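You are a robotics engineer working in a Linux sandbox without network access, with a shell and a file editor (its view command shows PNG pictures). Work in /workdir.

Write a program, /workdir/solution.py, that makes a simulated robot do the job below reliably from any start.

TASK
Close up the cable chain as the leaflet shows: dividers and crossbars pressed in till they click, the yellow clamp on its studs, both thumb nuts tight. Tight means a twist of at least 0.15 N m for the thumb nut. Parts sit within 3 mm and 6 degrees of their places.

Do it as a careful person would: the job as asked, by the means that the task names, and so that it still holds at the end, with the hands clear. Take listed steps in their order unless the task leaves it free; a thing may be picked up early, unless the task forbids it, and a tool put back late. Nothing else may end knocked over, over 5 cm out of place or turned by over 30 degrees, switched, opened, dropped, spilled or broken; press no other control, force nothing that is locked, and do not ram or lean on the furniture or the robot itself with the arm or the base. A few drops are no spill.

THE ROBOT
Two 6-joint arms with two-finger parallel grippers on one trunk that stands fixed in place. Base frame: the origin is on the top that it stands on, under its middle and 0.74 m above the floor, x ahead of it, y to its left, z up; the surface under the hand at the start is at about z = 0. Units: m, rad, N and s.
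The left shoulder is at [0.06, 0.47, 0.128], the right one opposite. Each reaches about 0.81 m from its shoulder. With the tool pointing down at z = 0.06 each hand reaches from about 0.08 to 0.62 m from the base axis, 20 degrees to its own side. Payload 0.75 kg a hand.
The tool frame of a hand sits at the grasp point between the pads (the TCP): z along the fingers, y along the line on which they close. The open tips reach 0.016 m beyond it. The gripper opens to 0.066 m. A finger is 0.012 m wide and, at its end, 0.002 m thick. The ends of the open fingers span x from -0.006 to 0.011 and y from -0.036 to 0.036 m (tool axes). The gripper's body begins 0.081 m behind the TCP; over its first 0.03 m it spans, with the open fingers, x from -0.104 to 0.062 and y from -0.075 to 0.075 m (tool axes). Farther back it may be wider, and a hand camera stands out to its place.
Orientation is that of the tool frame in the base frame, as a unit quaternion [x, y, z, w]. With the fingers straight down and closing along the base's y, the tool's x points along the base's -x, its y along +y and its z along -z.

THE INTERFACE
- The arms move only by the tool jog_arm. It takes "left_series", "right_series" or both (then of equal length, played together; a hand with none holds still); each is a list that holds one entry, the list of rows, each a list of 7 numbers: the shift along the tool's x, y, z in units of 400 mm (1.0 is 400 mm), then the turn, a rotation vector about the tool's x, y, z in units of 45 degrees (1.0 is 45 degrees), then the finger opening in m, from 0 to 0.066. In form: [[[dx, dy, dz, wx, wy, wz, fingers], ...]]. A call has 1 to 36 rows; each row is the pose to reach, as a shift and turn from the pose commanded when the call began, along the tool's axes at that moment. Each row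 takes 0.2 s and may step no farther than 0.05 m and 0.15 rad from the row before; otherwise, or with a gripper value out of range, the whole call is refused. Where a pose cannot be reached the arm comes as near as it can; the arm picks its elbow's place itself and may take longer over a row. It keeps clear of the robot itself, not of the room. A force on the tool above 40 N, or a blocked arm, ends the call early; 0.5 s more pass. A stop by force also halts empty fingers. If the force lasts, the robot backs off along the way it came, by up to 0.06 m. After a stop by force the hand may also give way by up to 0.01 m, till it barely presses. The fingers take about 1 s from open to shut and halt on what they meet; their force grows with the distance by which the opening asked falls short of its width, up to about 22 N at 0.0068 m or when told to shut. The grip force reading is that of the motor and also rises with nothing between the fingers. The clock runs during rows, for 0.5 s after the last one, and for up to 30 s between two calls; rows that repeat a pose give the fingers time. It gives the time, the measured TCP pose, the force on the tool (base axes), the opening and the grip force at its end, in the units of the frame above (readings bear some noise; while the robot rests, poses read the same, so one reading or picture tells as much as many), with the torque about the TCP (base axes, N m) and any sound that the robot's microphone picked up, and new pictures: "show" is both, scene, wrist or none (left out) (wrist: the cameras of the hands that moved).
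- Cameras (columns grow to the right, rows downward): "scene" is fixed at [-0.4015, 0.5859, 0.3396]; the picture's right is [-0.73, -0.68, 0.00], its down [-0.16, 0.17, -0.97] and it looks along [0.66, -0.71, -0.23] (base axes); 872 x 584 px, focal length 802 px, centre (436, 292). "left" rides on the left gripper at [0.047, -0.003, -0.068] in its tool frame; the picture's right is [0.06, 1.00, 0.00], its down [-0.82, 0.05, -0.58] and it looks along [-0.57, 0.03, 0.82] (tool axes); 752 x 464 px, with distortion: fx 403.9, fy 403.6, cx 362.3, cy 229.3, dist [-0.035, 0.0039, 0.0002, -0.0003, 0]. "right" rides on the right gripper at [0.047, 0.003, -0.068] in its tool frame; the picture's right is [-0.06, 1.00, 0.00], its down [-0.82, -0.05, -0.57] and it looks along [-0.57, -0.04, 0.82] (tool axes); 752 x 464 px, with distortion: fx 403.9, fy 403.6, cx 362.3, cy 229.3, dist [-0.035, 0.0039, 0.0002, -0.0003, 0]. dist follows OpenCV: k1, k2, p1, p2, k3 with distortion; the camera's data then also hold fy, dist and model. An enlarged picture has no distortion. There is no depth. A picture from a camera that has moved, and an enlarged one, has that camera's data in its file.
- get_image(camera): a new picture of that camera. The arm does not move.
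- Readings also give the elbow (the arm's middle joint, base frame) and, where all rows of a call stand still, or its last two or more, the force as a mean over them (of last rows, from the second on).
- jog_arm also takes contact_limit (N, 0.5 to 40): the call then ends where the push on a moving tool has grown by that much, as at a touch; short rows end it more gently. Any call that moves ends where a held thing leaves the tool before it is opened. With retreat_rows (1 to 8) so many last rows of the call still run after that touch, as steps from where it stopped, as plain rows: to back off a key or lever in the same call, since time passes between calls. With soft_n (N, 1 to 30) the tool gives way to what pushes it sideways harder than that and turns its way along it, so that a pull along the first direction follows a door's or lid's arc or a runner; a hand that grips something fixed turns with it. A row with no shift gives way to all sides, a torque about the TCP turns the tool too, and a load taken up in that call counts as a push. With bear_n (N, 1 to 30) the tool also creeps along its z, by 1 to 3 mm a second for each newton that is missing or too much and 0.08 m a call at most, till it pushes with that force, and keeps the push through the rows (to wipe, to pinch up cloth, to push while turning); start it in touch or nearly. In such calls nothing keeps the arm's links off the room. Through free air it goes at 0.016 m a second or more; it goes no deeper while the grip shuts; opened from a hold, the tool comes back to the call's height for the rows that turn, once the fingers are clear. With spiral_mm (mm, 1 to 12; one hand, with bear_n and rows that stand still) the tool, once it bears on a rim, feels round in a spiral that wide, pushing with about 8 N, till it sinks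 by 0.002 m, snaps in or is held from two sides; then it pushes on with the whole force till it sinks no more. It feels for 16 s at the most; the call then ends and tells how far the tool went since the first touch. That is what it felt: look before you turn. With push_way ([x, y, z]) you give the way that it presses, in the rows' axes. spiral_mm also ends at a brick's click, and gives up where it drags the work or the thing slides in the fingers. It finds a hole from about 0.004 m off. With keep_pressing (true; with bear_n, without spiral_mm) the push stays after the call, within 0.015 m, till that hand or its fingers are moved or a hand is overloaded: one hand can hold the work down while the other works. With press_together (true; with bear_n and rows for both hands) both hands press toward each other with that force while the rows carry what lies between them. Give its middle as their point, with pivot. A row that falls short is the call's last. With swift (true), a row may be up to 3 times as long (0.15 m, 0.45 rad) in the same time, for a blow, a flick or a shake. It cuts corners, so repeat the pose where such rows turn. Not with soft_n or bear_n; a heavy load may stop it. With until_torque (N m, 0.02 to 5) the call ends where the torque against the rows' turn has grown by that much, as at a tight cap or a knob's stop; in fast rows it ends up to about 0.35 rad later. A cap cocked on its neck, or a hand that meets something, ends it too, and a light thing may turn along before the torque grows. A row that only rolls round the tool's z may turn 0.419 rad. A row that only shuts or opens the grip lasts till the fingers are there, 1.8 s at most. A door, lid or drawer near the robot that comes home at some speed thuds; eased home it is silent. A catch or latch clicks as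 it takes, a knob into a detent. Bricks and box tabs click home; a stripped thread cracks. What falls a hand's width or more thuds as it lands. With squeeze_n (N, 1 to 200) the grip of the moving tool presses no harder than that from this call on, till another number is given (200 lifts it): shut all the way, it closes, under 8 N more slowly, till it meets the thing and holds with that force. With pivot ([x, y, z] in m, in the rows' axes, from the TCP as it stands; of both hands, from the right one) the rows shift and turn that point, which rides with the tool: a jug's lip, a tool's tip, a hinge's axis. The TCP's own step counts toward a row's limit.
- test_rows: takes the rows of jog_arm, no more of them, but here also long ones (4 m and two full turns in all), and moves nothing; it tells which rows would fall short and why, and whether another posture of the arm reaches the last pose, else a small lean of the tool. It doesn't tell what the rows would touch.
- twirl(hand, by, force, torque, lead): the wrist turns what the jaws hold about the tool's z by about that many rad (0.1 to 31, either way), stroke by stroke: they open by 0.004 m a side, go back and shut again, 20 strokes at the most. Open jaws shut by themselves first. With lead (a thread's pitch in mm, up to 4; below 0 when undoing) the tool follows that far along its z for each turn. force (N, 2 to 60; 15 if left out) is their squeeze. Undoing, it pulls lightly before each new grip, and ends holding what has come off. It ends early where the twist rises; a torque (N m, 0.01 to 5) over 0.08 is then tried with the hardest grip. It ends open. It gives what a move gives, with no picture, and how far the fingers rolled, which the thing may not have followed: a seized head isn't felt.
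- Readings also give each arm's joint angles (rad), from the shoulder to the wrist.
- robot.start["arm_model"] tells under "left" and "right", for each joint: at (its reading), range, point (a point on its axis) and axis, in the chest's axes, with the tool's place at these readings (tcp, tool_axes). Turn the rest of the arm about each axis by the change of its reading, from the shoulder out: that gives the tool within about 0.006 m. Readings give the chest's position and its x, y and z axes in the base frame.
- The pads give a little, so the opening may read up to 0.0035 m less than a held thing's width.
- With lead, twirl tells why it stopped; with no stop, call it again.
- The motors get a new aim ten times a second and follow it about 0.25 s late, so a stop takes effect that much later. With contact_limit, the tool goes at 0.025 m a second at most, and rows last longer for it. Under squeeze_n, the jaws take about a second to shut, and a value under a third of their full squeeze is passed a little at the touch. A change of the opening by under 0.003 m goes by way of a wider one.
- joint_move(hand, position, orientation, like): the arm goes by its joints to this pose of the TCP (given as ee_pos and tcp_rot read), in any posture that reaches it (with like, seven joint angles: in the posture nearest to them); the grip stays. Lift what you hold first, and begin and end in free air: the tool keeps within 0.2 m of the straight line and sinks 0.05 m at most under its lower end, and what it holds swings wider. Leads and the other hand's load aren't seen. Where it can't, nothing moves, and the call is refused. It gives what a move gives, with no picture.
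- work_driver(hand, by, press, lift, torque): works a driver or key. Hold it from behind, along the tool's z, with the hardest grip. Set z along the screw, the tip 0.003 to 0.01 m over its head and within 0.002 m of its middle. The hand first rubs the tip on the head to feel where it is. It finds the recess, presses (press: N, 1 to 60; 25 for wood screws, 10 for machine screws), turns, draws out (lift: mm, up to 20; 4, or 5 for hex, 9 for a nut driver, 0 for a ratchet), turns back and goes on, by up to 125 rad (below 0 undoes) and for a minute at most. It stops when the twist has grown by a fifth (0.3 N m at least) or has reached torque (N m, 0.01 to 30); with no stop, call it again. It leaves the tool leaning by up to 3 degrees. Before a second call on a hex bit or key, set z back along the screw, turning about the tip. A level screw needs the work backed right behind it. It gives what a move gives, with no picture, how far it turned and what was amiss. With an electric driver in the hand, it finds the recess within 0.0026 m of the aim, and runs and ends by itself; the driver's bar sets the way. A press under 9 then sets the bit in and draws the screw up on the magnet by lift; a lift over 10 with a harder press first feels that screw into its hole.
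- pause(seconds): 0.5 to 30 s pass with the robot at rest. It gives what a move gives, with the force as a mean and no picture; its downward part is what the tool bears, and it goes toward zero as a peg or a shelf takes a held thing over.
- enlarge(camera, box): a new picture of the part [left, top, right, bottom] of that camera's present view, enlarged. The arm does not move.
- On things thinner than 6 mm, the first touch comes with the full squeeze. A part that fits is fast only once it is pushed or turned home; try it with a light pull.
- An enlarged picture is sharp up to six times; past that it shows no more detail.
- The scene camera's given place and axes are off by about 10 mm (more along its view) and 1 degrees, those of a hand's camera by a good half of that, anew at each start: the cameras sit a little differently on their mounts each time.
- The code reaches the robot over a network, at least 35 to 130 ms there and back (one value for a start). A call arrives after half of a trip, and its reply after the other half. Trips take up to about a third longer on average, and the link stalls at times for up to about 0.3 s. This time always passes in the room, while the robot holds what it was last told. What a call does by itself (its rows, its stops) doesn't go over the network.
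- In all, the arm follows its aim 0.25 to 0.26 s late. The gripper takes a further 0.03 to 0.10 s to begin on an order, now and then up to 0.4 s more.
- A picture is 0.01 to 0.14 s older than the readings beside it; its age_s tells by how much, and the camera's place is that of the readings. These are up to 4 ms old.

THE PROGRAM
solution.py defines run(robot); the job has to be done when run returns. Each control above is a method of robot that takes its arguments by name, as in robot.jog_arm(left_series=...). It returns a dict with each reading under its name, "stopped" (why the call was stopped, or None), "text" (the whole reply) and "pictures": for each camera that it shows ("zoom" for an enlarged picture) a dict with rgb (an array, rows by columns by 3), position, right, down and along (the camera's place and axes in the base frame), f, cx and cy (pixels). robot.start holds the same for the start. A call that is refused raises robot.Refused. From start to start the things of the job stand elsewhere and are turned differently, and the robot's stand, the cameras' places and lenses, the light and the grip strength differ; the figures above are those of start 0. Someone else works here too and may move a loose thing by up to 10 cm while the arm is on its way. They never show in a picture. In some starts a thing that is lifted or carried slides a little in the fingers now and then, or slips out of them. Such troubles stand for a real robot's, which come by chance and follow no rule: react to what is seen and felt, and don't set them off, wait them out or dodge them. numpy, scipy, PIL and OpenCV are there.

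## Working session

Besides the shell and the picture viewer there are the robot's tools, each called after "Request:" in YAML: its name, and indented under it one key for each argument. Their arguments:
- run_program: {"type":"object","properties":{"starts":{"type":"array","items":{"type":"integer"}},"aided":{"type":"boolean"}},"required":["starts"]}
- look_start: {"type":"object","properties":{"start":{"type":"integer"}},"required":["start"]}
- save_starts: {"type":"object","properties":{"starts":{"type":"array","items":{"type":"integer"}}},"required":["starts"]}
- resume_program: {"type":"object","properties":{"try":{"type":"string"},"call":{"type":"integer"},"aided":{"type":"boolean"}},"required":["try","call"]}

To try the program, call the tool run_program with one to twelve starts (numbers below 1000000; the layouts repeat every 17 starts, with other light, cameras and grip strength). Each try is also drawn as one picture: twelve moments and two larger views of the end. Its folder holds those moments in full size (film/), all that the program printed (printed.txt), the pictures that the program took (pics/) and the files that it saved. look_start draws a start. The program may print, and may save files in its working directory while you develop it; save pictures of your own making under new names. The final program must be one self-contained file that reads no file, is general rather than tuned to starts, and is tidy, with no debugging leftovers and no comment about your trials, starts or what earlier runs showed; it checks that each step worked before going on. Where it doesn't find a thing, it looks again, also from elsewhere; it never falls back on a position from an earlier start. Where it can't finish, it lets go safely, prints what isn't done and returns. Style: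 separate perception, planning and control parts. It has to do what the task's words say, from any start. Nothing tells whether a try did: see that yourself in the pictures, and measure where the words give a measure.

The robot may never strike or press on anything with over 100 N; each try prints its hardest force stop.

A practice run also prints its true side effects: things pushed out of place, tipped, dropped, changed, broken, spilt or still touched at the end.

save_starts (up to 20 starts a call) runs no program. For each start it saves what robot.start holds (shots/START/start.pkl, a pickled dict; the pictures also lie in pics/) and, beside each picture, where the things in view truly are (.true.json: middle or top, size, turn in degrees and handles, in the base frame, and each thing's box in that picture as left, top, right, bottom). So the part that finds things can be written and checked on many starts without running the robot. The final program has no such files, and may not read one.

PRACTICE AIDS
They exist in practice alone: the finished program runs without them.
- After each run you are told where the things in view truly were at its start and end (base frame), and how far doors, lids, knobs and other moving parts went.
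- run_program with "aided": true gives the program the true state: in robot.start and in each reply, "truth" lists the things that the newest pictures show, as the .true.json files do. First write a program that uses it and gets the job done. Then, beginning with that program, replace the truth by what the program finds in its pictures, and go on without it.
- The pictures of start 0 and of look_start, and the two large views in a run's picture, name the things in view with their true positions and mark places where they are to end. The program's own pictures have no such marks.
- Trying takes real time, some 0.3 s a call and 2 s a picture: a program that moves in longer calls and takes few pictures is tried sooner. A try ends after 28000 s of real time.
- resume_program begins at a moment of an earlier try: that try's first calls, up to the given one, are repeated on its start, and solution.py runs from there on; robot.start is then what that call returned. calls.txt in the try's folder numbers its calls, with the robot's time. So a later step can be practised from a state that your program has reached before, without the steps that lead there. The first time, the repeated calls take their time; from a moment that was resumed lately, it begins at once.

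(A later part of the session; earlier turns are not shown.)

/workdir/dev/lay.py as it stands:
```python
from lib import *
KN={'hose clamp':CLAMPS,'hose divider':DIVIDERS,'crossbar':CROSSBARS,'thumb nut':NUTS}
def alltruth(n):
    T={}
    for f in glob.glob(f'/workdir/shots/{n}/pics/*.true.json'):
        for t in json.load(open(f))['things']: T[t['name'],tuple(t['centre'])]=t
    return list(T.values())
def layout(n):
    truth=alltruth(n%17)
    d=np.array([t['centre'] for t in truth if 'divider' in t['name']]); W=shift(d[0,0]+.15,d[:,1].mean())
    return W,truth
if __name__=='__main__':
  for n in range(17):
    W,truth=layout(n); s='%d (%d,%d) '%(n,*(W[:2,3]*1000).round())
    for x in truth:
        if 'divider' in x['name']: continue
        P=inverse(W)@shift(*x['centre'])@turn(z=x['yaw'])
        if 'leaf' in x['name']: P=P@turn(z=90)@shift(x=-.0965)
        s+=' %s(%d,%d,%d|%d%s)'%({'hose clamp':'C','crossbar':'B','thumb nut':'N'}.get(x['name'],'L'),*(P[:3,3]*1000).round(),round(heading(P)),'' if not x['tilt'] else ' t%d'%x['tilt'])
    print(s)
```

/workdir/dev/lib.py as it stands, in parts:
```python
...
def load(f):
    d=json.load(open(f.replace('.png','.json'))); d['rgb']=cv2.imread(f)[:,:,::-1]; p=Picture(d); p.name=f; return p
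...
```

```bash
cd /workdir/dev; python3 lay.py | head -1; ls -d ../runs/* | awk -F'start' '$2%17==0' | tr '\n' ' '; cat ../shots/0/pics/000_right.true.json | python3 -c "
import json,sys
for t in json.load(sys.stdin)['things']:
    if 'nut' in t['name']: print(t)"; for f in x1.py x2.py; do echo "--- $f"; cat $f; done
```

```text
0 (355,-25)  C(-101,-416,9|-126) B(-219,254,4|34) B(-139,332,12|2) B(-95,255,9|-2 t5) B(-3,333,12|-1) B(75,267,9|2 t6) N(98,-15,8|101) N(56,-240,9|-167) L(145,11,133|3)
../runs/028_start0 ../runs/029_start102 ../runs/039_start204 ../runs/040_start204 ../runs/041_start204 ../runs/042_start204 ../runs/043_start204 ../runs/046_start221 ../runs/047_start221 ../runs/048_start221 ../runs/058_start221 ../runs/059_start221 ../runs/060_start221 ../runs/061_start221 {'name': 'thumb nut', 'centre': [0.453, -0.04, 0.008], 'size': [0.024, 0.024, 0.016], 'yaw': 101.0, 'tilt': 0, 'foot_top_z': [0.0, 0.016], 'box': [704, 93, 751, 131]}
{'name': 'thumb nut', 'centre': [0.411, -0.265, 0.009], 'size': [0.024, 0.024, 0.016], 'yaw': -167.0, 'tilt': 0, 'foot_top_z': [0.001, 0.017], 'box': [403, 45, 439, 84]}
--- x1.py
def nominal(h):
    s=1 if h=='left' else -1
    ax=np.column_stack([[0.06*s,0.9982,0],[-0.8165,0.049*s,-0.575],[-0.574,0.0345*s,0.818]])
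    return pose((0.047,-0.003*s,-0.0676),Rotation.from_matrix(ax).as_rotvec())
def find_mount(p,h,gap):
    g=inverse(nominal(h)); best=None; M=fingers_model(gap)
    for d in [(0,0,0),(6,0,0),(-6,0,0),(0,6,0),(0,-6,0),(0,0,8),(0,0,-8)]:
        r=fit_edges(p,M,g,[.008]*3+[.006]*3,ground=g@shift(0,0,.2)@turn(180,0,0),reaches=(30,12,5,3),start=shift(*np.array(d)*MM)@g,spacing=3)
        if best is None or r.count>best.count: best=r
    return best
def down(x,y,z,yaw=0): return shift(x*MM,y*MM,z*MM)@turn(z=yaw)@DOWN@shift(*-FINGERTIP)
class X:
    def __init__(s,robot,W):
        s.robot=robot; st=robot.start
        am=st.get('arm_model') or pickle.load(open('/workdir/shots/4/start.pkl','rb'))['arm_model']
        s.cal=Calibration({h:Kinematics(am[h],st['chest position']) for h in SIDES}); s.cal.first_guess=W
        s.arms={h:Arm(robot,h,s.cal) for h in SIDES}; s.T={}
    def pic(s,h): 
        r=s.arms[h].reply
        return Picture(r['pictures'][h] if h in r.get('pictures',{}) else s.robot.get_image(camera=h)['pictures'][h])
    def mount(s,h):
        p=s.pic(h); r=find_mount(p,h,s.arms[h].gap); s.T[h]=r.placed; print('mount',h,tw(nominal(h)@r.placed),round(r.support,2),r.count)
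    def look(s,h,others=(),first=False,p=None):
        a=s.arms[h]; p=p or s.pic(h); T=s.T[h]; g=T@inverse(a.hand)@s.cal.station
        oth=[(fingers_model(a.gap),T)]+[(m,T@t) for m,t in others]; best=None
        for d in ([(0,0,0),(4,0,0),(-4,0,0),(0,4,0),(0,-4,0),(0,0,4),(0,0,-4)] if first else [(0,0,0)]):
            r=fit_edges(p,STATION,g,[.03]*3+[.1]*3,others=oth,reaches=(30,16,8,4,3) if first else (12,5,3),start=turn(*d)@g)
            if best is None or r.count>best.count: best=r
        e0=tw(inverse(a.hand)@s.cal.station@inverse(best.placed)@T)
        s.cal.learn(h,a.joints,inverse(T)@best.placed,best.doubt*4)
        print('look',h,round(best.support,2),best.count,'miss',e0,'after',tw(inverse(a.hand)@s.cal.station@inverse(best.placed)@T))
        return p
    def at(s,h): return inverse(s.cal.station)@s.arms[h].hand
    def tip(s,h): return carry(s.at(h),FINGERTIP)*1000
    def err(s,h,target):
        H=s.at(h); return np.r_[(carry(H,FINGERTIP)-carry(target,FINGERTIP))*1000,np.degrees(rotvec_of(H@inverse(target)))]
    def fine(s,h,target,n=6,tol=0.25,verbose=True):
        E=[]
        for k in range(n):
            s.arms[h].move(s.cal.station@target,step=.03); e=s.err(h,target); E.append(e[:3])
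            if np.abs(e[:2]).max()<tol and abs(e[2])<1: break
        if verbose: print('  fine',*np.round(E,1),e[3:],(s.arms[h].lag*1000).round(0))
    def held(s,h,model,guess,slack,p=None):
        a=s.arms[h]; p=p or s.pic(h); T=s.T[h]; g=T@inverse(a.hand)@s.cal.station
        r=fit_edges(p,model,T@guess,slack,others=[(fingers_model(a.gap),T),(STATION,g)],ground=g,reaches=(10,5,3),spacing=2)
        print('held',tw(inverse(guess)@inverse(T)@r.placed),round(r.support,2),r.count,np.sqrt(np.diag(r.doubt))*([1000]*3+[57]*3))
        return inverse(T)@r.placed
    def loose(s,h,model,guess,slack=[.01,.01,.002,.02,.02,.1],reaches=(24,12,5,3),others=()):
        a=s.arms[h]; p=s.pic(h); T=s.T[h]; g=T@inverse(a.hand); W=g@s.cal.station
        r=fit_edges(p,model,g@guess,slack,others=[(fingers_model(a.gap),T),(STATION,W)]+[(m,g@t) for m,t in others],ground=W,reaches=reaches,spacing=3)
        B=inverse(g)@r.placed; print('loose',tw(inverse(guess)@B),round(r.support,2),r.count,np.sqrt(np.diag(r.doubt))*([1000]*3+[57]*3))
        return B
    def take(s,h,model,B,rel,opening,slack=[.002,.003,.002,.03,.03,.03]):
        a=s.arms[h]; a.opening=opening
        a.move(shift(z=.12)@B@rel,shift(z=.06)@B@rel,show='wrist'); B=s.loose(h,model,B)
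        a.move(shift(z=.02)@B@rel,step=.03,show='wrist'); B=s.loose(h,model,B,reaches=(8,4,3))
        a.move(B@rel,step=.015); print('at grasp',tw(inverse(B@rel)@a.hand))
        a.grip(0.0); print(a.gap,extra(a.reply)); G=inverse(a.hand)@B
        a.move(shift(z=.08)@a.hand,step=.03,show='wrist')
        return s.held(h,model,G,slack)
--- x2.py
def go(robot):
    t=robot.start['time_s']; run,call=('049_start217',310) if t>440 else ('049_start220',266)
    job=resume(robot,run,call)
    for seat in job.open_seats[CROSSBARS]: print(job.persist(job.fit_part,CROSSBARS,seat))
```

```bash
cd /workdir/dev; ls; cat build.py; python3 build.py; wc -l ../solution.py; awk 'length>100' ../solution.py | wc -l
```

```text
_e.py
ap.sh
ba.py
ba0.pkl
ba1.pkl
base.py
bp.py
build.py
cov.py
d1.py
d2.py
e1.py
e10.py
e11.py
e12.py
e13.py
e2.py
e3.py
e4.py
e5.py
e6.py
e7.py
e8.py
e9.py
ed.py
ev.py
ev2.sh
fing.py
geo.py
kin0.py
lags.py
lay.py
lg.py
lib.py
m1.py
montage.py
p.py
plot.py
pm.py
res.py
rp.py
s1.py
sl.py
spy.py
src
src_035
src_038
src_039
src_046
src_051
src_061
src_064
src_070
src_old
sv.py
t1.py
t10.py
t11.py
t12.py
t13.py
t14.py
t15.py
t16.py
t17.py
t18.py
t19.py
t2.py
t20.py
t21.py
t22.py
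t23.py
t24.py
t25.py
t26.py
t27.py
t3.py
t30.py
t31.py
t32.py
t33.py
t34.py
t35.py
t36.py
t37.py
t4.py
t40.py
t41.py
t42.py
t43.py
t44.py
t45.py
t46.py
t47.py
t48.py
t5.py
t50.py
t51.py
t52.py
t53.py
t54.py
t55.py
t56.py
t57.py
t6.py
t60.py
t61.py
t62.py
t63.py
t64.py
t65.py
t66.py
t67.py
t7.py
t70.py
t71.py
t72.py
t73.py
t74.py
t75.py
t76.py
t77.py
t78.py
t79.py
t8.py
t9.py
tc.sh
x1.py
x2.py
x3.py
import glob,sys,os
D=os.path.dirname(os.path.abspath(__file__))
text=''.join(open(f).read() for f in sorted(glob.glob(D+'/src/*.py')))
for f in sys.argv[1:]: text+='\n\n'+open(D+'/'+f).read()
open(D+'/../solution.py','w').write(text.rstrip()+'\n')
compile(text,'solution.py','exec'); print('built',len(text.splitlines()))
built 2504
2504 ../solution.py
0
```

```bash
cd /workdir; sed -n 1,620p solution.py
```

```text
"""Close up a cable chain: dividers, crossbars, hose clamp and thumb nuts.

The arms are soft and read their own pose only roughly, so every precise move is steered by the
hand cameras: solid models of the parts are fitted to the edges in a picture, and the hand is
moved by the difference between where a part is and where it belongs.
"""
import functools
import itertools
import re

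import cv2
import numpy as np
from scipy.spatial.transform import Rotation

MM = 0.001
NEVER = np.inf


class Mishap(Exception):
    """A step did not go as planned."""


class Impasse(Mishap):
    """A step cannot be done, and trying it again would not help."""


# ======================================================================================
# Geometry: poses are 4 x 4 matrices
# ======================================================================================

def pose(position=(0, 0, 0), rotvec=(0, 0, 0)):
    t = np.eye(4)
    t[:3, :3] = Rotation.from_rotvec(rotvec).as_matrix()
    t[:3, 3] = position
    return t


def shift(x=0.0, y=0.0, z=0.0):
    return pose((x, y, z))


def turn(x=0.0, y=0.0, z=0.0):
    """A turn by a rotation vector in degrees."""
    return pose(rotvec=np.radians([x, y, z]))


def inverse(t):
    back = np.eye(4)
    back[:3, :3] = t[:3, :3].T
    back[:3, 3] = -t[:3, :3].T @ t[:3, 3]
    return back


def carry(t, points):
    return np.asarray(points) @ t[:3, :3].T + t[:3, 3]


def rotvec_of(t):
    return Rotation.from_matrix(t[:3, :3]).as_rotvec()


def twist_of(t):
    return np.r_[t[:3, 3], rotvec_of(t)]


def apart(a, b):
    """Distance and angle in degrees between two poses."""
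    between = inverse(a) @ b
    return np.linalg.norm(between[:3, 3]), np.degrees(np.linalg.norm(rotvec_of(between)))


def heading(t):
    """Direction in degrees of a pose's x axis, seen from above."""
    return np.degrees(np.arctan2(t[1, 0], t[0, 0]))


def tilt(t):
    """Angle in degrees between a pose's z axis and the vertical."""
    return np.degrees(np.arccos(np.clip(t[2, 2], -1, 1)))


def wrap(angle, period=360.0):
    return (angle + period / 2) % period - period / 2


def unit(v):
    return v / np.maximum(np.linalg.norm(v, axis=-1, keepdims=True), 1e-12)


# ======================================================================================
# Models: the things on the bench and the robot
# ======================================================================================

# Typical colours of the materials; every picture gets its own gain and colour cast on top.
COLOURS = {
    'table': (115, 135, 115), 'shade': (56, 64, 55), 'plate': (66, 66, 62), 'grey': (171, 175, 167),
    'floor': (111, 111, 105), 'hole': (30, 32, 29), 'red': (140, 42, 39),
    'green': (66, 150, 98), 'blue': (56, 94, 152), 'brass': (192, 158, 57),
    'yellow': (194, 181, 57), 'steel': (135, 133, 121), 'stud': (118, 118, 107),
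    'pin': (96, 96, 87), 'rack': (202, 197, 173), 'orange': (174, 105, 48),
    'finger': (30, 30, 26), 'nut': (70, 70, 66), 'bore': (77, 63, 15), 'wood': (168, 126, 85),
    'paper': (360, 355, 325), 'unknown': (100, 100, 100),
}
MATERIAL = {name: index for index, name in enumerate(COLOURS)}


class Solid:
    """A convex body between two matching rings of corners, given in mm."""

    def __init__(self, material, ring_a, ring_b, smooth=False):
        self.material = MATERIAL[material]
        self.corners = np.vstack([ring_a, ring_b]) * MM
        count = len(ring_a)
        ring = np.arange(count)
        after = (ring + 1) % count
        faces = [[i, j, j + count, i + count] for i, j in zip(ring, after)] + [ring, ring + count]
        middle = self.corners.mean(0)
        self.normals, self.offsets = np.zeros((count + 2, 3)), np.zeros(count + 2)
        for k, face in enumerate(faces):
            points = self.corners[face]
            centre = points.mean(0)
            normal = unit(np.cross(points - centre, np.roll(points, -1, 0) - centre).sum(0))
            self.normals[k] = normal * np.sign(normal @ (centre - middle))
            self.offsets[k] = self.normals[k] @ centre
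        self.ends = self.corners[np.vstack([np.c_[ring, after], np.c_[ring, after] + count,
                                            np.c_[after, after + count]])]
        self.sides = np.vstack([np.c_[ring, np.full(count, count)],
                                np.c_[ring, np.full(count, count + 1)], np.c_[ring, after]])
        self.sharp = np.r_[np.ones(2 * count, bool), np.full(count, not smooth)]

    def surface(self, spacing):
        """Points spread over the sides and the two ends."""
        def between(a, b):
            return np.linspace(a, b, 2 + int(np.linalg.norm(a - b, axis=-1).max() / spacing))

        first, last = np.split(self.corners, 2)
        rings = [*between(first, last), *(ring for end in (first, last)
                                          for ring in between(end, end.mean(0))[1:-1])]
        return np.vstack([between(a, b)[:-1] for ring in rings
                          for a, b in zip(ring, np.roll(ring, 1, 0))])


def prism(material, outline, axis, low, high, smooth=False):
    outline = np.asarray(outline, float)
    return Solid(material, np.insert(outline, axis, low, 1), np.insert(outline, axis, high, 1),
                 smooth)


def box(material, x, y, z):
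    return prism(material, [(x[0], y[0]), (x[1], y[0]), (x[1], y[1]), (x[0], y[1])], 2, *z)


def rod(material, centre, radius, axis, low, high, corners=20):
    angles = np.arange(corners) * 2 * np.pi / corners
    outline = centre + radius * np.c_[np.cos(angles), np.sin(angles)]
    return prism(material, outline, axis, low, high, smooth=True)


def around(centre, size):
    return centre - size / 2, centre + size / 2


class Model:
    """A rigid thing made of solids."""

    def __init__(self, solids):
        self.solids = solids
        self.ends = np.vstack([s.ends for s in solids])
        self.sharp = np.concatenate([s.sharp for s in solids])
        self.owner = np.concatenate([np.full(len(s.ends), k) for k, s in enumerate(solids)])
        self.side_normals = np.vstack([s.normals[s.sides] for s in solids])
        self.corners = np.vstack([s.corners for s in solids])
        self.first_corner = np.cumsum([0] + [len(s.corners) for s in solids[:-1]])
        self.normals = np.vstack([s.normals for s in solids])
        self.offsets = np.concatenate([s.offsets for s in solids])
        self.first_face = np.cumsum([0] + [len(s.offsets) for s in solids[:-1]])
        self.low, self.high = self.corners.min(0), self.corners.max(0)

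    def surface(self):
        return np.vstack([solid.surface(4 * MM) for solid in self.solids])

    def distance(self, points, enough):
        """How near the points come to the model, up to `enough`; negative if one is inside."""
        near = points[np.all((points > self.low - enough) & (points < self.high + enough), 1)]
        if not len(near):
            return enough
        beyond = self.normals @ near.T - self.offsets[:, None]
        return min(enough, np.maximum.reduceat(beyond, self.first_face).min())


def clearance(points, things, enough):
    """How near the points come to things given as pairs of model and pose, up to `enough`."""
    return min((model.distance(carry(inverse(placed), points), enough) for model, placed in things),
               default=enough)


# The station is the chain with its hoses and end plate, and the rack in front of it. Its frame
# lies on the table under the middle of the chain, x across the chain and y along it. Sizes: mm.
PITCH = 60
OPEN_LINKS = (-150, -90, -30, 30, 90)
CLOSED_LINK = 150
SLOTS = [(x, y) for y in (90, -30, -150) for x in (17, -17)]
RACK_X = -150
RACK_TOP = 11
RACK_PLACES = (110, 66, 22, -22, -66, -110)
STUDS = [(-58, -215), (58, -215)]
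WALL_TOP = 54


def link_solids(y):
    solids = [box('floor', (-50, 50), around(y, 30), (2, 8))]
    for s in (-1, 1):
        side = [(-19.5, 0), (19.5, 0), (29.8, 14.4), (29.8, 39.6), (25.2, 46), (-25.2, 46),
                (-29.8, 39.6), (-29.8, 14.4)]
        solids.append(prism('plate', np.add(side, (y, 0)), 0, s * 50, s * 57))
        for t in (-1, 1):
            tooth = np.array([(7.5, 46), (25.2, 46), (19.5, 54), (8.5, 54), (7.5, 53)]) * (t, 1)
            solids.append(prism('plate', tooth + (y, 0), 0, s * 50, s * 57))
        solids.append(rod('plate', (y - PITCH / 2, 25), 21, 0, s * 57, s * 58.8))
        solids.append(rod('pin', (y - PITCH / 2, 25), 6, 0, s * 58.8, s * 60, 12))
    return solids


def station_model():
    solids = [solid for y in (CLOSED_LINK, *OPEN_LINKS) for solid in link_solids(y)]
    solids += [box('hole', around(x, 5.1), around(y, 15), (7, 8.01)) for x, y in SLOTS]
    solids += [box('stud', around(RACK_X, 15), around(y, 5.1), (RACK_TOP - 1, RACK_TOP + 0.01))
               for y in RACK_PLACES]
    for colour, x in (('blue', -34), ('green', 0), ('red', 34)):
        solids.append(rod(colour, (x, 16), 8, 1, -250, 200))
        for y, s in ((200, 1), (-250, -1)):
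            solids.append(rod('brass', (x, 16), 8.8, 1, y, y + s * 12))
            solids.append(rod('brass', (x, 16), 6.3, 1, y + s * 12, y + s * 24))
    for s, stud in zip((-1, 1), STUDS):
        solids += [rod('stud', stud, 3, 2, 15.6, 47.6, 12),
                   box('steel', (s * 57, s * 74.5), around(CLOSED_LINK, 29), (0, 4.4)),
                   box('steel', (s * 50.3, s * 56.5), (-200, -181), (3, 39.7)),
                   box('grey', (s * 49, s * 57), around(CLOSED_LINK, 14.2), (46, 53.6))]
    return Model(solids + [
        box('grey', (-49, 49), around(CLOSED_LINK, 21.8), (46.4, 53.6)),
        box('yellow', (-72, 72), around(-215, 24), (3, 15.6)),
        box('steel', (-75, 75), (-262, -181), (0, 3)),
        box('rack', around(RACK_X, 34), (-125, 125), (3, RACK_TOP)),
        box('rack', around(RACK_X, 34), (-139, 139), (0, 3)),
        box('shade', (-50, 50), (-181, 165), (-1, 0.05))])


def fingers_model(gap):
    """Both fingers in the hand's frame at an opening in m."""
    half, solids = gap / 2 / MM, []
    for s in (-1, 1):
        tip = [(-2.55, 0, 16), (7.55, 0, 16), (7.55, 1.5, 16), (-2.55, 1.5, 16)]
        root = [(-22.9, 5.66, -40), (18.3, 5.66, -40), (18.3, 27.1, -40), (-22.9, 27.1, -40)]
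        solids.append(Solid('finger', *(np.add(ring, (0, half, 0)) * (1, s, 1)
                                        for ring in (tip, root))))
        solids.append(box('unknown', (-30, 22), (s * (half + 5), s * (half + 60)), (-47, -37)))
    return Model(solids)


STATION = station_model()
BAR_RESTS = Model([box('wood', (-185, 75), around(y, 16), (0, 8)) for y in (300, 360)])
FINGERTIP = np.array([2.5, 0, 16]) * MM

# Each loose part has its frame in its middle, with z up when it is fitted.
DIVIDER = Model([
    prism('orange', [(-13, -15), (13, -15), (13, 19), (10, 22), (-10, 22), (-13, 19)], 1, -2, 2),
    box('orange', (-7, 7), (-2, 2), (-22, -15))])
CROSSBAR = Model([box('grey', (-10.9, 10.9), (-49, 49), (-3.7, 3.7)),
                  box('grey', (-7.1, 7.1), (49, 57), (-3.8, 3.8)),
                  box('grey', (-7.1, 7.1), (-57, -49), (-3.8, 3.8))])
CLAMP = Model([box('yellow', (-12, 12), (-72, 72), (0, 9))]
              + [box('yellow', (-12, 12), y, (-9, 0))
                 for y in ((-72, -42.4), (-25.6, -8.4), (8.4, 25.6), (42.4, 72))]
              + [rod('bore', (0, y), 3.55, 2, 8, 9.01, 16) for y in (-58, 58)])
NUT = Model([rod('nut', (0, 0), 12.05, 2, -3, 8, 12), rod('brass', (0, 0), 9.1, 2, -8, -3, 12),
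             rod('hole', (0, 0), 3.3, 2, 7, 8.01, 12)])

# The leaflet is a folded card with its frame in the middle of its front foot.
LEAFLET = Model([prism('paper', [(0, 0), (193, 0), (128, 265)], 1, -210, 210)])

# The fixed parts of the robot, in the base frame.
ROBOT = Model([rod('unknown', (0, 0), 47, 2, 0, 45, 12), rod('unknown', (0, 0), 36, 2, 0, 100, 12),
               prism('unknown', [(-20, 90), (20, 90), (-130, 500), (-170, 500)], 1, -20, 20)]
              + [rod('unknown', (60, y), radius, 2, 0, top, 12) for y in (-470, 470)
                 for radius, top in ((108, 15), (56, 170))])

SIDES = ('left', 'right')
MOVING_JOINTS = [0, 1, 3, 4, 5, 6]
DOWN = np.diag([-1.0, 1.0, -1.0, 1.0])
WIDE_OPEN = 0.066


class Kinematics:
    """An arm's chain of joints as the robot describes it."""

    def __init__(self, description, chest):
        self.rest, self.limits, points, axes = (np.array(description[key])[MOVING_JOINTS]
                                                for key in ('at', 'range', 'point', 'axis'))
        self.points, self.axes = points + chest, unit(axes)
        self.skews = np.cross(np.eye(3), self.axes[:, None])
        tool = Rotation.from_matrix(np.array(description['tool_axes']).T)
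        self.tool = pose(np.add(description['tcp'], chest), tool.as_rotvec())

    def forward(self, joints):
        """The tool's pose and its Jacobian in the base frame."""
        t, step, points, axes = np.eye(4), np.eye(4), np.zeros((6, 3)), np.zeros((6, 3))
        for k, (angle, skew) in enumerate(zip(joints - self.rest, self.skews)):
            points[k], axes[k] = carry(t, self.points[k]), t[:3, :3] @ self.axes[k]
            step[:3, :3] = np.eye(3) + np.sin(angle) * skew + (1 - np.cos(angle)) * skew @ skew
            step[:3, 3] = self.points[k] - step[:3, :3] @ self.points[k]
            t = t @ step
        t = t @ self.tool
        return t, np.vstack([np.cross(axes, t[:3, 3] - points).T, axes.T])

    def solve(self, target, joints):
        """The joint angles next to the given ones that come closest to the target."""
        joints = joints.copy()
        for _ in range(25):
            reached, jacobian = self.forward(joints)
            miss = np.r_[target[:3, 3] - reached[:3, 3], rotvec_of(target @ inverse(reached))]
            if np.abs(miss).max() < 1e-5:
                break
            step = np.linalg.solve(jacobian.T @ jacobian + 1e-6 * np.eye(6), jacobian.T @ miss)
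            joints += step / max(1.0, np.abs(step).max() / 0.5)
        return joints

    def posture(self, target):
        """The joint angles for a pose, with the elbow up and the wrist bent its usual way."""
        way = target[:3, 3] - self.points[0]
        rest_way = self.tool[:3, 3] - self.points[0]
        swing = wrap(np.arctan2(way[1], way[0]) - np.arctan2(rest_way[1], rest_way[0]), 2 * np.pi)
        joints = np.array([self.rest[0] + swing * self.axes[0, 2], 0.4, 1.2, 0.0, 1.5, 0.0])
        roll = rotvec_of(inverse(self.forward(joints)[0]) @ target)[2]
        joints[5] = roll * np.sign(self.axes[5] @ self.tool[:3, 2])
        joints = self.solve(target, joints)
        if joints[4] < 0:
            joints[3:] = joints[3] + np.pi, -joints[4], joints[5] + np.pi
        return wrap(joints, 2 * np.pi)


# ======================================================================================
# Perception: cameras, ray casting and fitting models to pictures
# ======================================================================================

PALETTE = np.log(np.array(list(COLOURS.values()), float) + 12)
LUMINANCE = np.ones(3) / 3
SHADOWLESS = np.eye(3) - 0.5 * LUMINANCE    # halves what lightness adds to a colour's logarithm


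class Picture:
    """One picture with its lens and the pose that its camera is said to have."""

    def __init__(self, data):
        self.rgb = np.asarray(data['rgb']).astype(np.float32)
        self.height, self.width = self.rgb.shape[:2]
        self.focal = np.array([data['f'], data.get('fy', data['f'])], float)
        self.centre = np.array([data['cx'], data['cy']], float) - 0.5
        self.k1, self.k2, self.p1, self.p2, self.k3 = data.get('dist', np.zeros(5))
        axes = np.column_stack([data['right'], data['down'], data['along']])
        self.stated = pose(data['position'], Rotation.from_matrix(axes).as_rotvec())
        self.soft = cv2.GaussianBlur(self.rgb, (0, 0), 0.7)

    def _distort(self, xy):
        x, y = xy[..., 0], xy[..., 1]
        r2 = np.minimum(x * x + y * y, 2.5)
        radial = 1 + r2 * (self.k1 + r2 * (self.k2 + r2 * self.k3))
        return np.stack([x * radial + 2 * self.p1 * x * y + self.p2 * (r2 + 2 * x * x),
                         y * radial + 2 * self.p2 * x * y + self.p1 * (r2 + 2 * y * y)], -1)

    def project(self, points):
        xy = points[..., :2] / np.maximum(points[..., 2:], 0.005)
        return self._distort(xy) * self.focal + self.centre

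    def rays(self, pixels):
        """Directions with unit depth through the given pixels."""
        seen = (np.asarray(pixels, float) - self.centre) / self.focal
        xy = seen.copy()
        for _ in range(4):
            xy += seen - self._distort(xy)
        return np.concatenate([xy, np.ones_like(xy[..., :1])], -1)

    def holds(self, pixels, margin=0):
        return np.all((pixels >= margin)
                      & (pixels <= np.array([self.width, self.height]) - 1 - margin), -1)

    def colours(self, pixels, image=None):
        """Interpolated colours at an array (n, m, 2) of pixel positions."""
        return cv2.remap(self.soft if image is None else image, pixels.astype(np.float32), None,
                         cv2.INTER_LINEAR, borderMode=cv2.BORDER_REPLICATE)


class Hits:
    """What rays meet first among things, given as pairs of model and pose in the camera frame.

    `ground` is a pose in the camera frame whose x-y plane is the table top.
    """

    def __init__(self, rays, things, ground):
        up = ground[:3, 2]
        slope = rays @ up
        self.depth = np.where(slope < -1e-3, ground[:3, 3] @ up / np.minimum(slope, -1e-3), 9.0)
        self.material = np.full(len(rays), MATERIAL['table'])
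        self.normal = np.tile(up, (len(rays), 1))
        self.thing = np.full(len(rays), -1)
        self.solid = np.full(len(rays), -1)
        for index, (model, placed) in enumerate(things):
            self._cast(rays, index, model, placed)
        self.upward = self.normal @ up

    def _cast(self, rays, index, model, placed):
        eye = inverse(placed)[:3, 3]
        corners = carry(placed, model.corners)
        flat = corners[:, :2] / np.maximum(corners[:, 2:], 1e-4)
        lows = np.minimum.reduceat(flat, model.first_corner)
        highs = np.maximum.reduceat(flat, model.first_corner)
        farthest = np.maximum.reduceat(corners[:, 2], model.first_corner)
        x, y = rays[:, 0].copy(), rays[:, 1].copy()
        local = rays @ placed[:3, :3]
        for k, solid in enumerate(model.solids):
            if farthest[k] < 0.005:
                continue
            near = np.flatnonzero((x >= lows[k, 0]) & (x <= highs[k, 0])
                                  & (y >= lows[k, 1]) & (y <= highs[k, 1]))
            if not len(near):
                continue
            slope = local[near] @ solid.normals.T
            slope[np.abs(slope) < 1e-12] = 1e-12
            reach = (solid.offsets - solid.normals @ eye) / slope
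            entries = np.where(slope < 0, reach, -np.inf)
            entry = entries.max(1)
            hit = ((entry < np.where(slope > 0, reach, np.inf).min(1)) & (entry > 0)
                   & (entry < self.depth[near]))
            near = near[hit]
            self.depth[near] = entry[hit]
            self.material[near] = solid.material
            self.normal[near] = solid.normals[entries[hit].argmax(1)] @ placed[:3, :3].T
            self.thing[near], self.solid[near] = index, k

    def expected(self):
        """Logarithm of the colour to expect: faces are darker the less they face the ceiling."""
        return PALETTE[self.material] + 0.55 * (np.clip(self.upward, 0, 1)[:, None] - 1)


class Outline:
    """Points on the visible edges of one thing, with the colours to expect on their two sides."""

    def __init__(self, picture, things, ground, which=0, spacing=5.0, clear=2.0):
        model, placed = things[which]
        edge, along = self._spread(picture, model, placed, spacing)
        direction = model.ends[edge, 1] - model.ends[edge, 0]
        points = model.ends[edge, 0] + along[:, None] * direction
        seen = carry(placed, points)
        pixels = picture.project(seen)
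        tangent = unit(picture.project(carry(placed, points + 1e-4 * unit(direction))) - pixels)
        normals = tangent[:, ::-1] * [1, -1]
        offsets = np.array([-clear, -0.3, 0.3, clear])
        hits = Hits(picture.rays(pixels + offsets[:, None, None] * normals).reshape(-1, 3),
                    things, ground)
        material, depth = hits.material.reshape(4, -1), hits.depth.reshape(4, -1)
        colour = hits.expected().reshape(4, -1, 3)
        own = ((hits.thing.reshape(4, -1) == which)
               & (hits.solid.reshape(4, -1) == model.owner[edge]))
        keep = ((own[1] | own[2]) & (np.minimum(depth[1], depth[2]) > seen[:, 2] - 3 * MM)
                & (material[0] == material[1]) & (material[2] == material[3])
                & (np.abs(colour[0] - colour[1]).max(1) < 0.25)
                & (np.abs(colour[2] - colour[3]).max(1) < 0.25)
                & (np.linalg.norm(np.exp(colour[1]) - np.exp(colour[2]), axis=1) > 17)
                & np.all(material != MATERIAL['unknown'], 0))
        for side in (1, 2):
            keep &= own[side] | (material[side] != MATERIAL['finger'])
        self.edge, self.along = edge[keep], along[keep]
        self.points, self.normals = points[keep], normals[keep]
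        self.colours = colour[1:3, keep]
        self.crease = (own[1] & own[2])[keep]

    @staticmethod
    def _spread(picture, model, placed, spacing):
        """Edge numbers and fractions along them for points about `spacing` pixels apart."""
        eye = inverse(placed)[:3, 3]
        facing = np.einsum('esk,ek->es', model.side_normals, eye - model.ends[:, 0]) > 0
        edges = np.flatnonzero(np.where(model.sharp, facing.any(1), facing.sum(1) == 1))
        ends = carry(placed, model.ends[edges])
        length = np.linalg.norm(ends[:, 1] - ends[:, 0], axis=1)
        probes = np.maximum(3, length / (0.4 * MM)).astype(int)
        edge = np.repeat(np.arange(len(edges)), probes)
        first = np.cumsum(probes) - probes
        along = (np.arange(len(edge)) - first[edge] + 0.5) / probes[edge]
        points = ends[edge, 0] + along[:, None] * (ends[edge, 1] - ends[edge, 0])
        pixels = picture.project(points)
        steps = np.r_[0, np.linalg.norm(np.diff(pixels, axis=0), axis=1)]
        steps[first] = steps[first + 1]
        usable = (points[:, 2] > 0.02) & picture.holds(pixels, 4)
        marks = np.floor(np.cumsum(steps * usable) / spacing)
        chosen = np.r_[False, np.diff(marks) > 0]
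        return edges[edge[chosen]], along[chosen]

    def match(self, picture, placed, reach):
        """Look up to `reach` pixels across each edge for the colour step that it should make.

        Returns for each point the offsets of the likeliest steps, how well each one matches
        (0 to 1) and how crisp it is.
        """
        pixels = picture.project(carry(placed, self.points))
        offsets = np.arange(-reach - 3, reach + 3.1, 0.5)
        line = pixels[:, None] + offsets[None, :, None] * self.normals[:, None]
        aside = 1.2 * (self.normals[:, ::-1] * [1, -1])[:, None]
        profile = (picture.colours(line - aside) + picture.colours(line)
                   + picture.colours(line + aside)) / 3
        logs = np.log(profile + 12)
        before, after = logs[:, 2:-10], logs[:, 10:-2]
        cast = np.median(np.r_[logs[:, :len(offsets) // 2 - 3].mean(1) - self.colours[0],
                               logs[:, len(offsets) // 2 + 4:].mean(1) - self.colours[1]], axis=0)
        wanted = (self.colours[1] - self.colours[0]) @ SHADOWLESS
        step = np.einsum('ntk,nk->nt', (after - before) @ SHADOWLESS,
                         wanted / np.square(wanted).sum(1, keepdims=True))
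        step[self.crease] = np.abs(step[self.crease])
        misfit = 0.0
        for seen, colour in ((before, self.colours[0]), (after, self.colours[1])):
            error = seen - (colour + cast)[:, None]
            light = error @ LUMINANCE
            misfit += (light / 0.7) ** 2 + np.square((error - light[..., None]) / 0.45).sum(2)
        way = unit(profile[:, 10:-2] - profile[:, 2:-10])
        slope = np.einsum('ntk,ntk->nt', profile[:, 7:-5] - profile[:, 5:-7], way)
        a, b, c = slope[:, :-2], slope[:, 1:-1], slope[:, 2:]
        distinct = np.linalg.norm(after - before, axis=2) > 0.15
        score = (np.clip(step, 0, 1) * np.exp(-misfit / 2) * distinct)[:, 1:-1]
        score *= (b >= a) & (b > c) & (b > 2.0) & (score > 0.06) & picture.holds(line[:, 7:-7], 2)
        places = offsets[7:-7] + np.clip(0.25 * (a - c) / np.minimum(a - 2 * b + c, -1e-6), -1, 1)
        best = np.argsort(-score, axis=1)[:, :1 + reach // 3]
        return (np.take_along_axis(values, best, 1)
                for values in (places, score, np.clip(b / 12, 0.1, 1)))

    def rates(self, picture, placed):
        """How far each point moves across its edge (pixels) with each change of the pose."""
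        seen = carry(placed, self.points)
        across = self.normals * picture.focal / seen[:, 2:]
        pull = np.c_[across, -(across * seen[:, :2]).sum(1) / seen[:, 2]] @ placed[:3, :3]
        return np.c_[pull, np.cross(self.points, pull)]

    def shares(self):
        """Weights by which all directions of the outline count alike, and creases less."""
        spread = np.linalg.inv(self.normals.T @ self.normals + 10 * np.eye(2))
        rarity = np.einsum('nk,nk->n', self.normals @ spread, self.normals)
        rarity[self.crease] *= 0.3
        return rarity / rarity.sum()


class Fit:
    """The pose of a thing, and how well a picture bears it out.

    `support` is the share of its outline that was found, `count` the number of those points.
    """

    def __init__(self, placed, support=0.0, count=0, doubt=np.eye(6)):
        self.placed, self.support, self.count, self.doubt = placed, support, count, doubt
        self.merit = support ** 2 * count

    @property
    def pinned(self):
        """Whether the edges found fix the position in all directions, as parallel ones do not."""
        return np.linalg.eigvalsh(self.doubt[:3, :3]).max() < (6 * MM) ** 2


SCATTER = np.vstack([np.zeros(6), np.random.default_rng(0).standard_normal((47, 6))])


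def settle(picture, outline, placed, guess, prior, reach):
    """Bring an outline onto the edges within `reach` pixels of it.

    Robust Gauss-Newton steps run from many scattered poses at once, and the best outcome wins.
    """
    places, score, crispness = outline.match(picture, placed, reach)
    weight = crispness * score / (score.max(1, keepdims=True) + 1e-9)
    rates = outline.rates(picture, placed)
    products = np.einsum('ni,nj->nij', rates, rates).reshape(-1, 36)
    strayed = twist_of(inverse(guess) @ placed)
    spread = np.linalg.inv(products.mean(0).reshape(6, 6) / (0.3 * reach) ** 2 + prior)
    steps = SCATTER[:1 if reach <= 3 else None] @ np.linalg.cholesky(spread).T
    for scale in np.geomspace(max(0.3 * reach, 1.5), 0.9, 8):
        error = (steps @ rates.T)[..., None] - places
        trust = weight / np.square(scale + np.square(error) / scale)
        normal = (trust.sum(2) @ products).reshape(-1, 6, 6) + prior
        slope = (trust * error).sum(2) @ rates + (steps + strayed) @ prior
        steps -= np.linalg.solve(normal, slope[..., None])[..., 0]
    error = np.abs((steps @ rates.T)[..., None] - places)
    merit = (np.sqrt(score) * np.exp(-np.square(error) / 2)).max(2) @ outline.shares()
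    surprise = ((steps + strayed) @ prior * (steps + strayed)).sum(1)
    best = np.argmax(merit - 0.05 * np.log1p(surprise / 4))
    agree = np.any((score > 0) & (error[best] < 1.0), 1)
    return Fit(placed @ pose(*np.split(steps[best], 2)), agree @ outline.shares(), agree.sum(),
               np.linalg.inv(normal[best]))


def fit_edges(picture, model, guess, slack, others=(), ground=None, reaches=(12, 6, 3),
              start=None, spacing=5.0):
    """Fit a model's pose in the camera frame to the edges in a picture.

    `slack` tells how far (m and rad, in the model's axes) the pose may lie from `guess`, as six
    numbers or as a covariance. Without `ground` the table is the model's own x-y plane.
    """
    prior = np.linalg.inv(slack if np.ndim(slack) == 2 else np.diag(np.square(slack)))
    fit = Fit(guess if start is None else start)
    for reach in reaches:
        outline = Outline(picture, [(model, fit.placed), *others],
                          fit.placed if ground is None else ground, spacing=spacing)
        if len(outline.points) < 8:
            return Fit(guess)
        fit = settle(picture, outline, fit.placed, guess, prior, reach)
    return fit


# ======================================================================================
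# Perception: where the hands truly are, and what the microphone hears
# ======================================================================================

class Calibration:
    """A Kalman filter for the station's true pose and for what each arm misreads.

    An arm's errors are six joint offsets, the give of shoulder and elbow under their load, and
```

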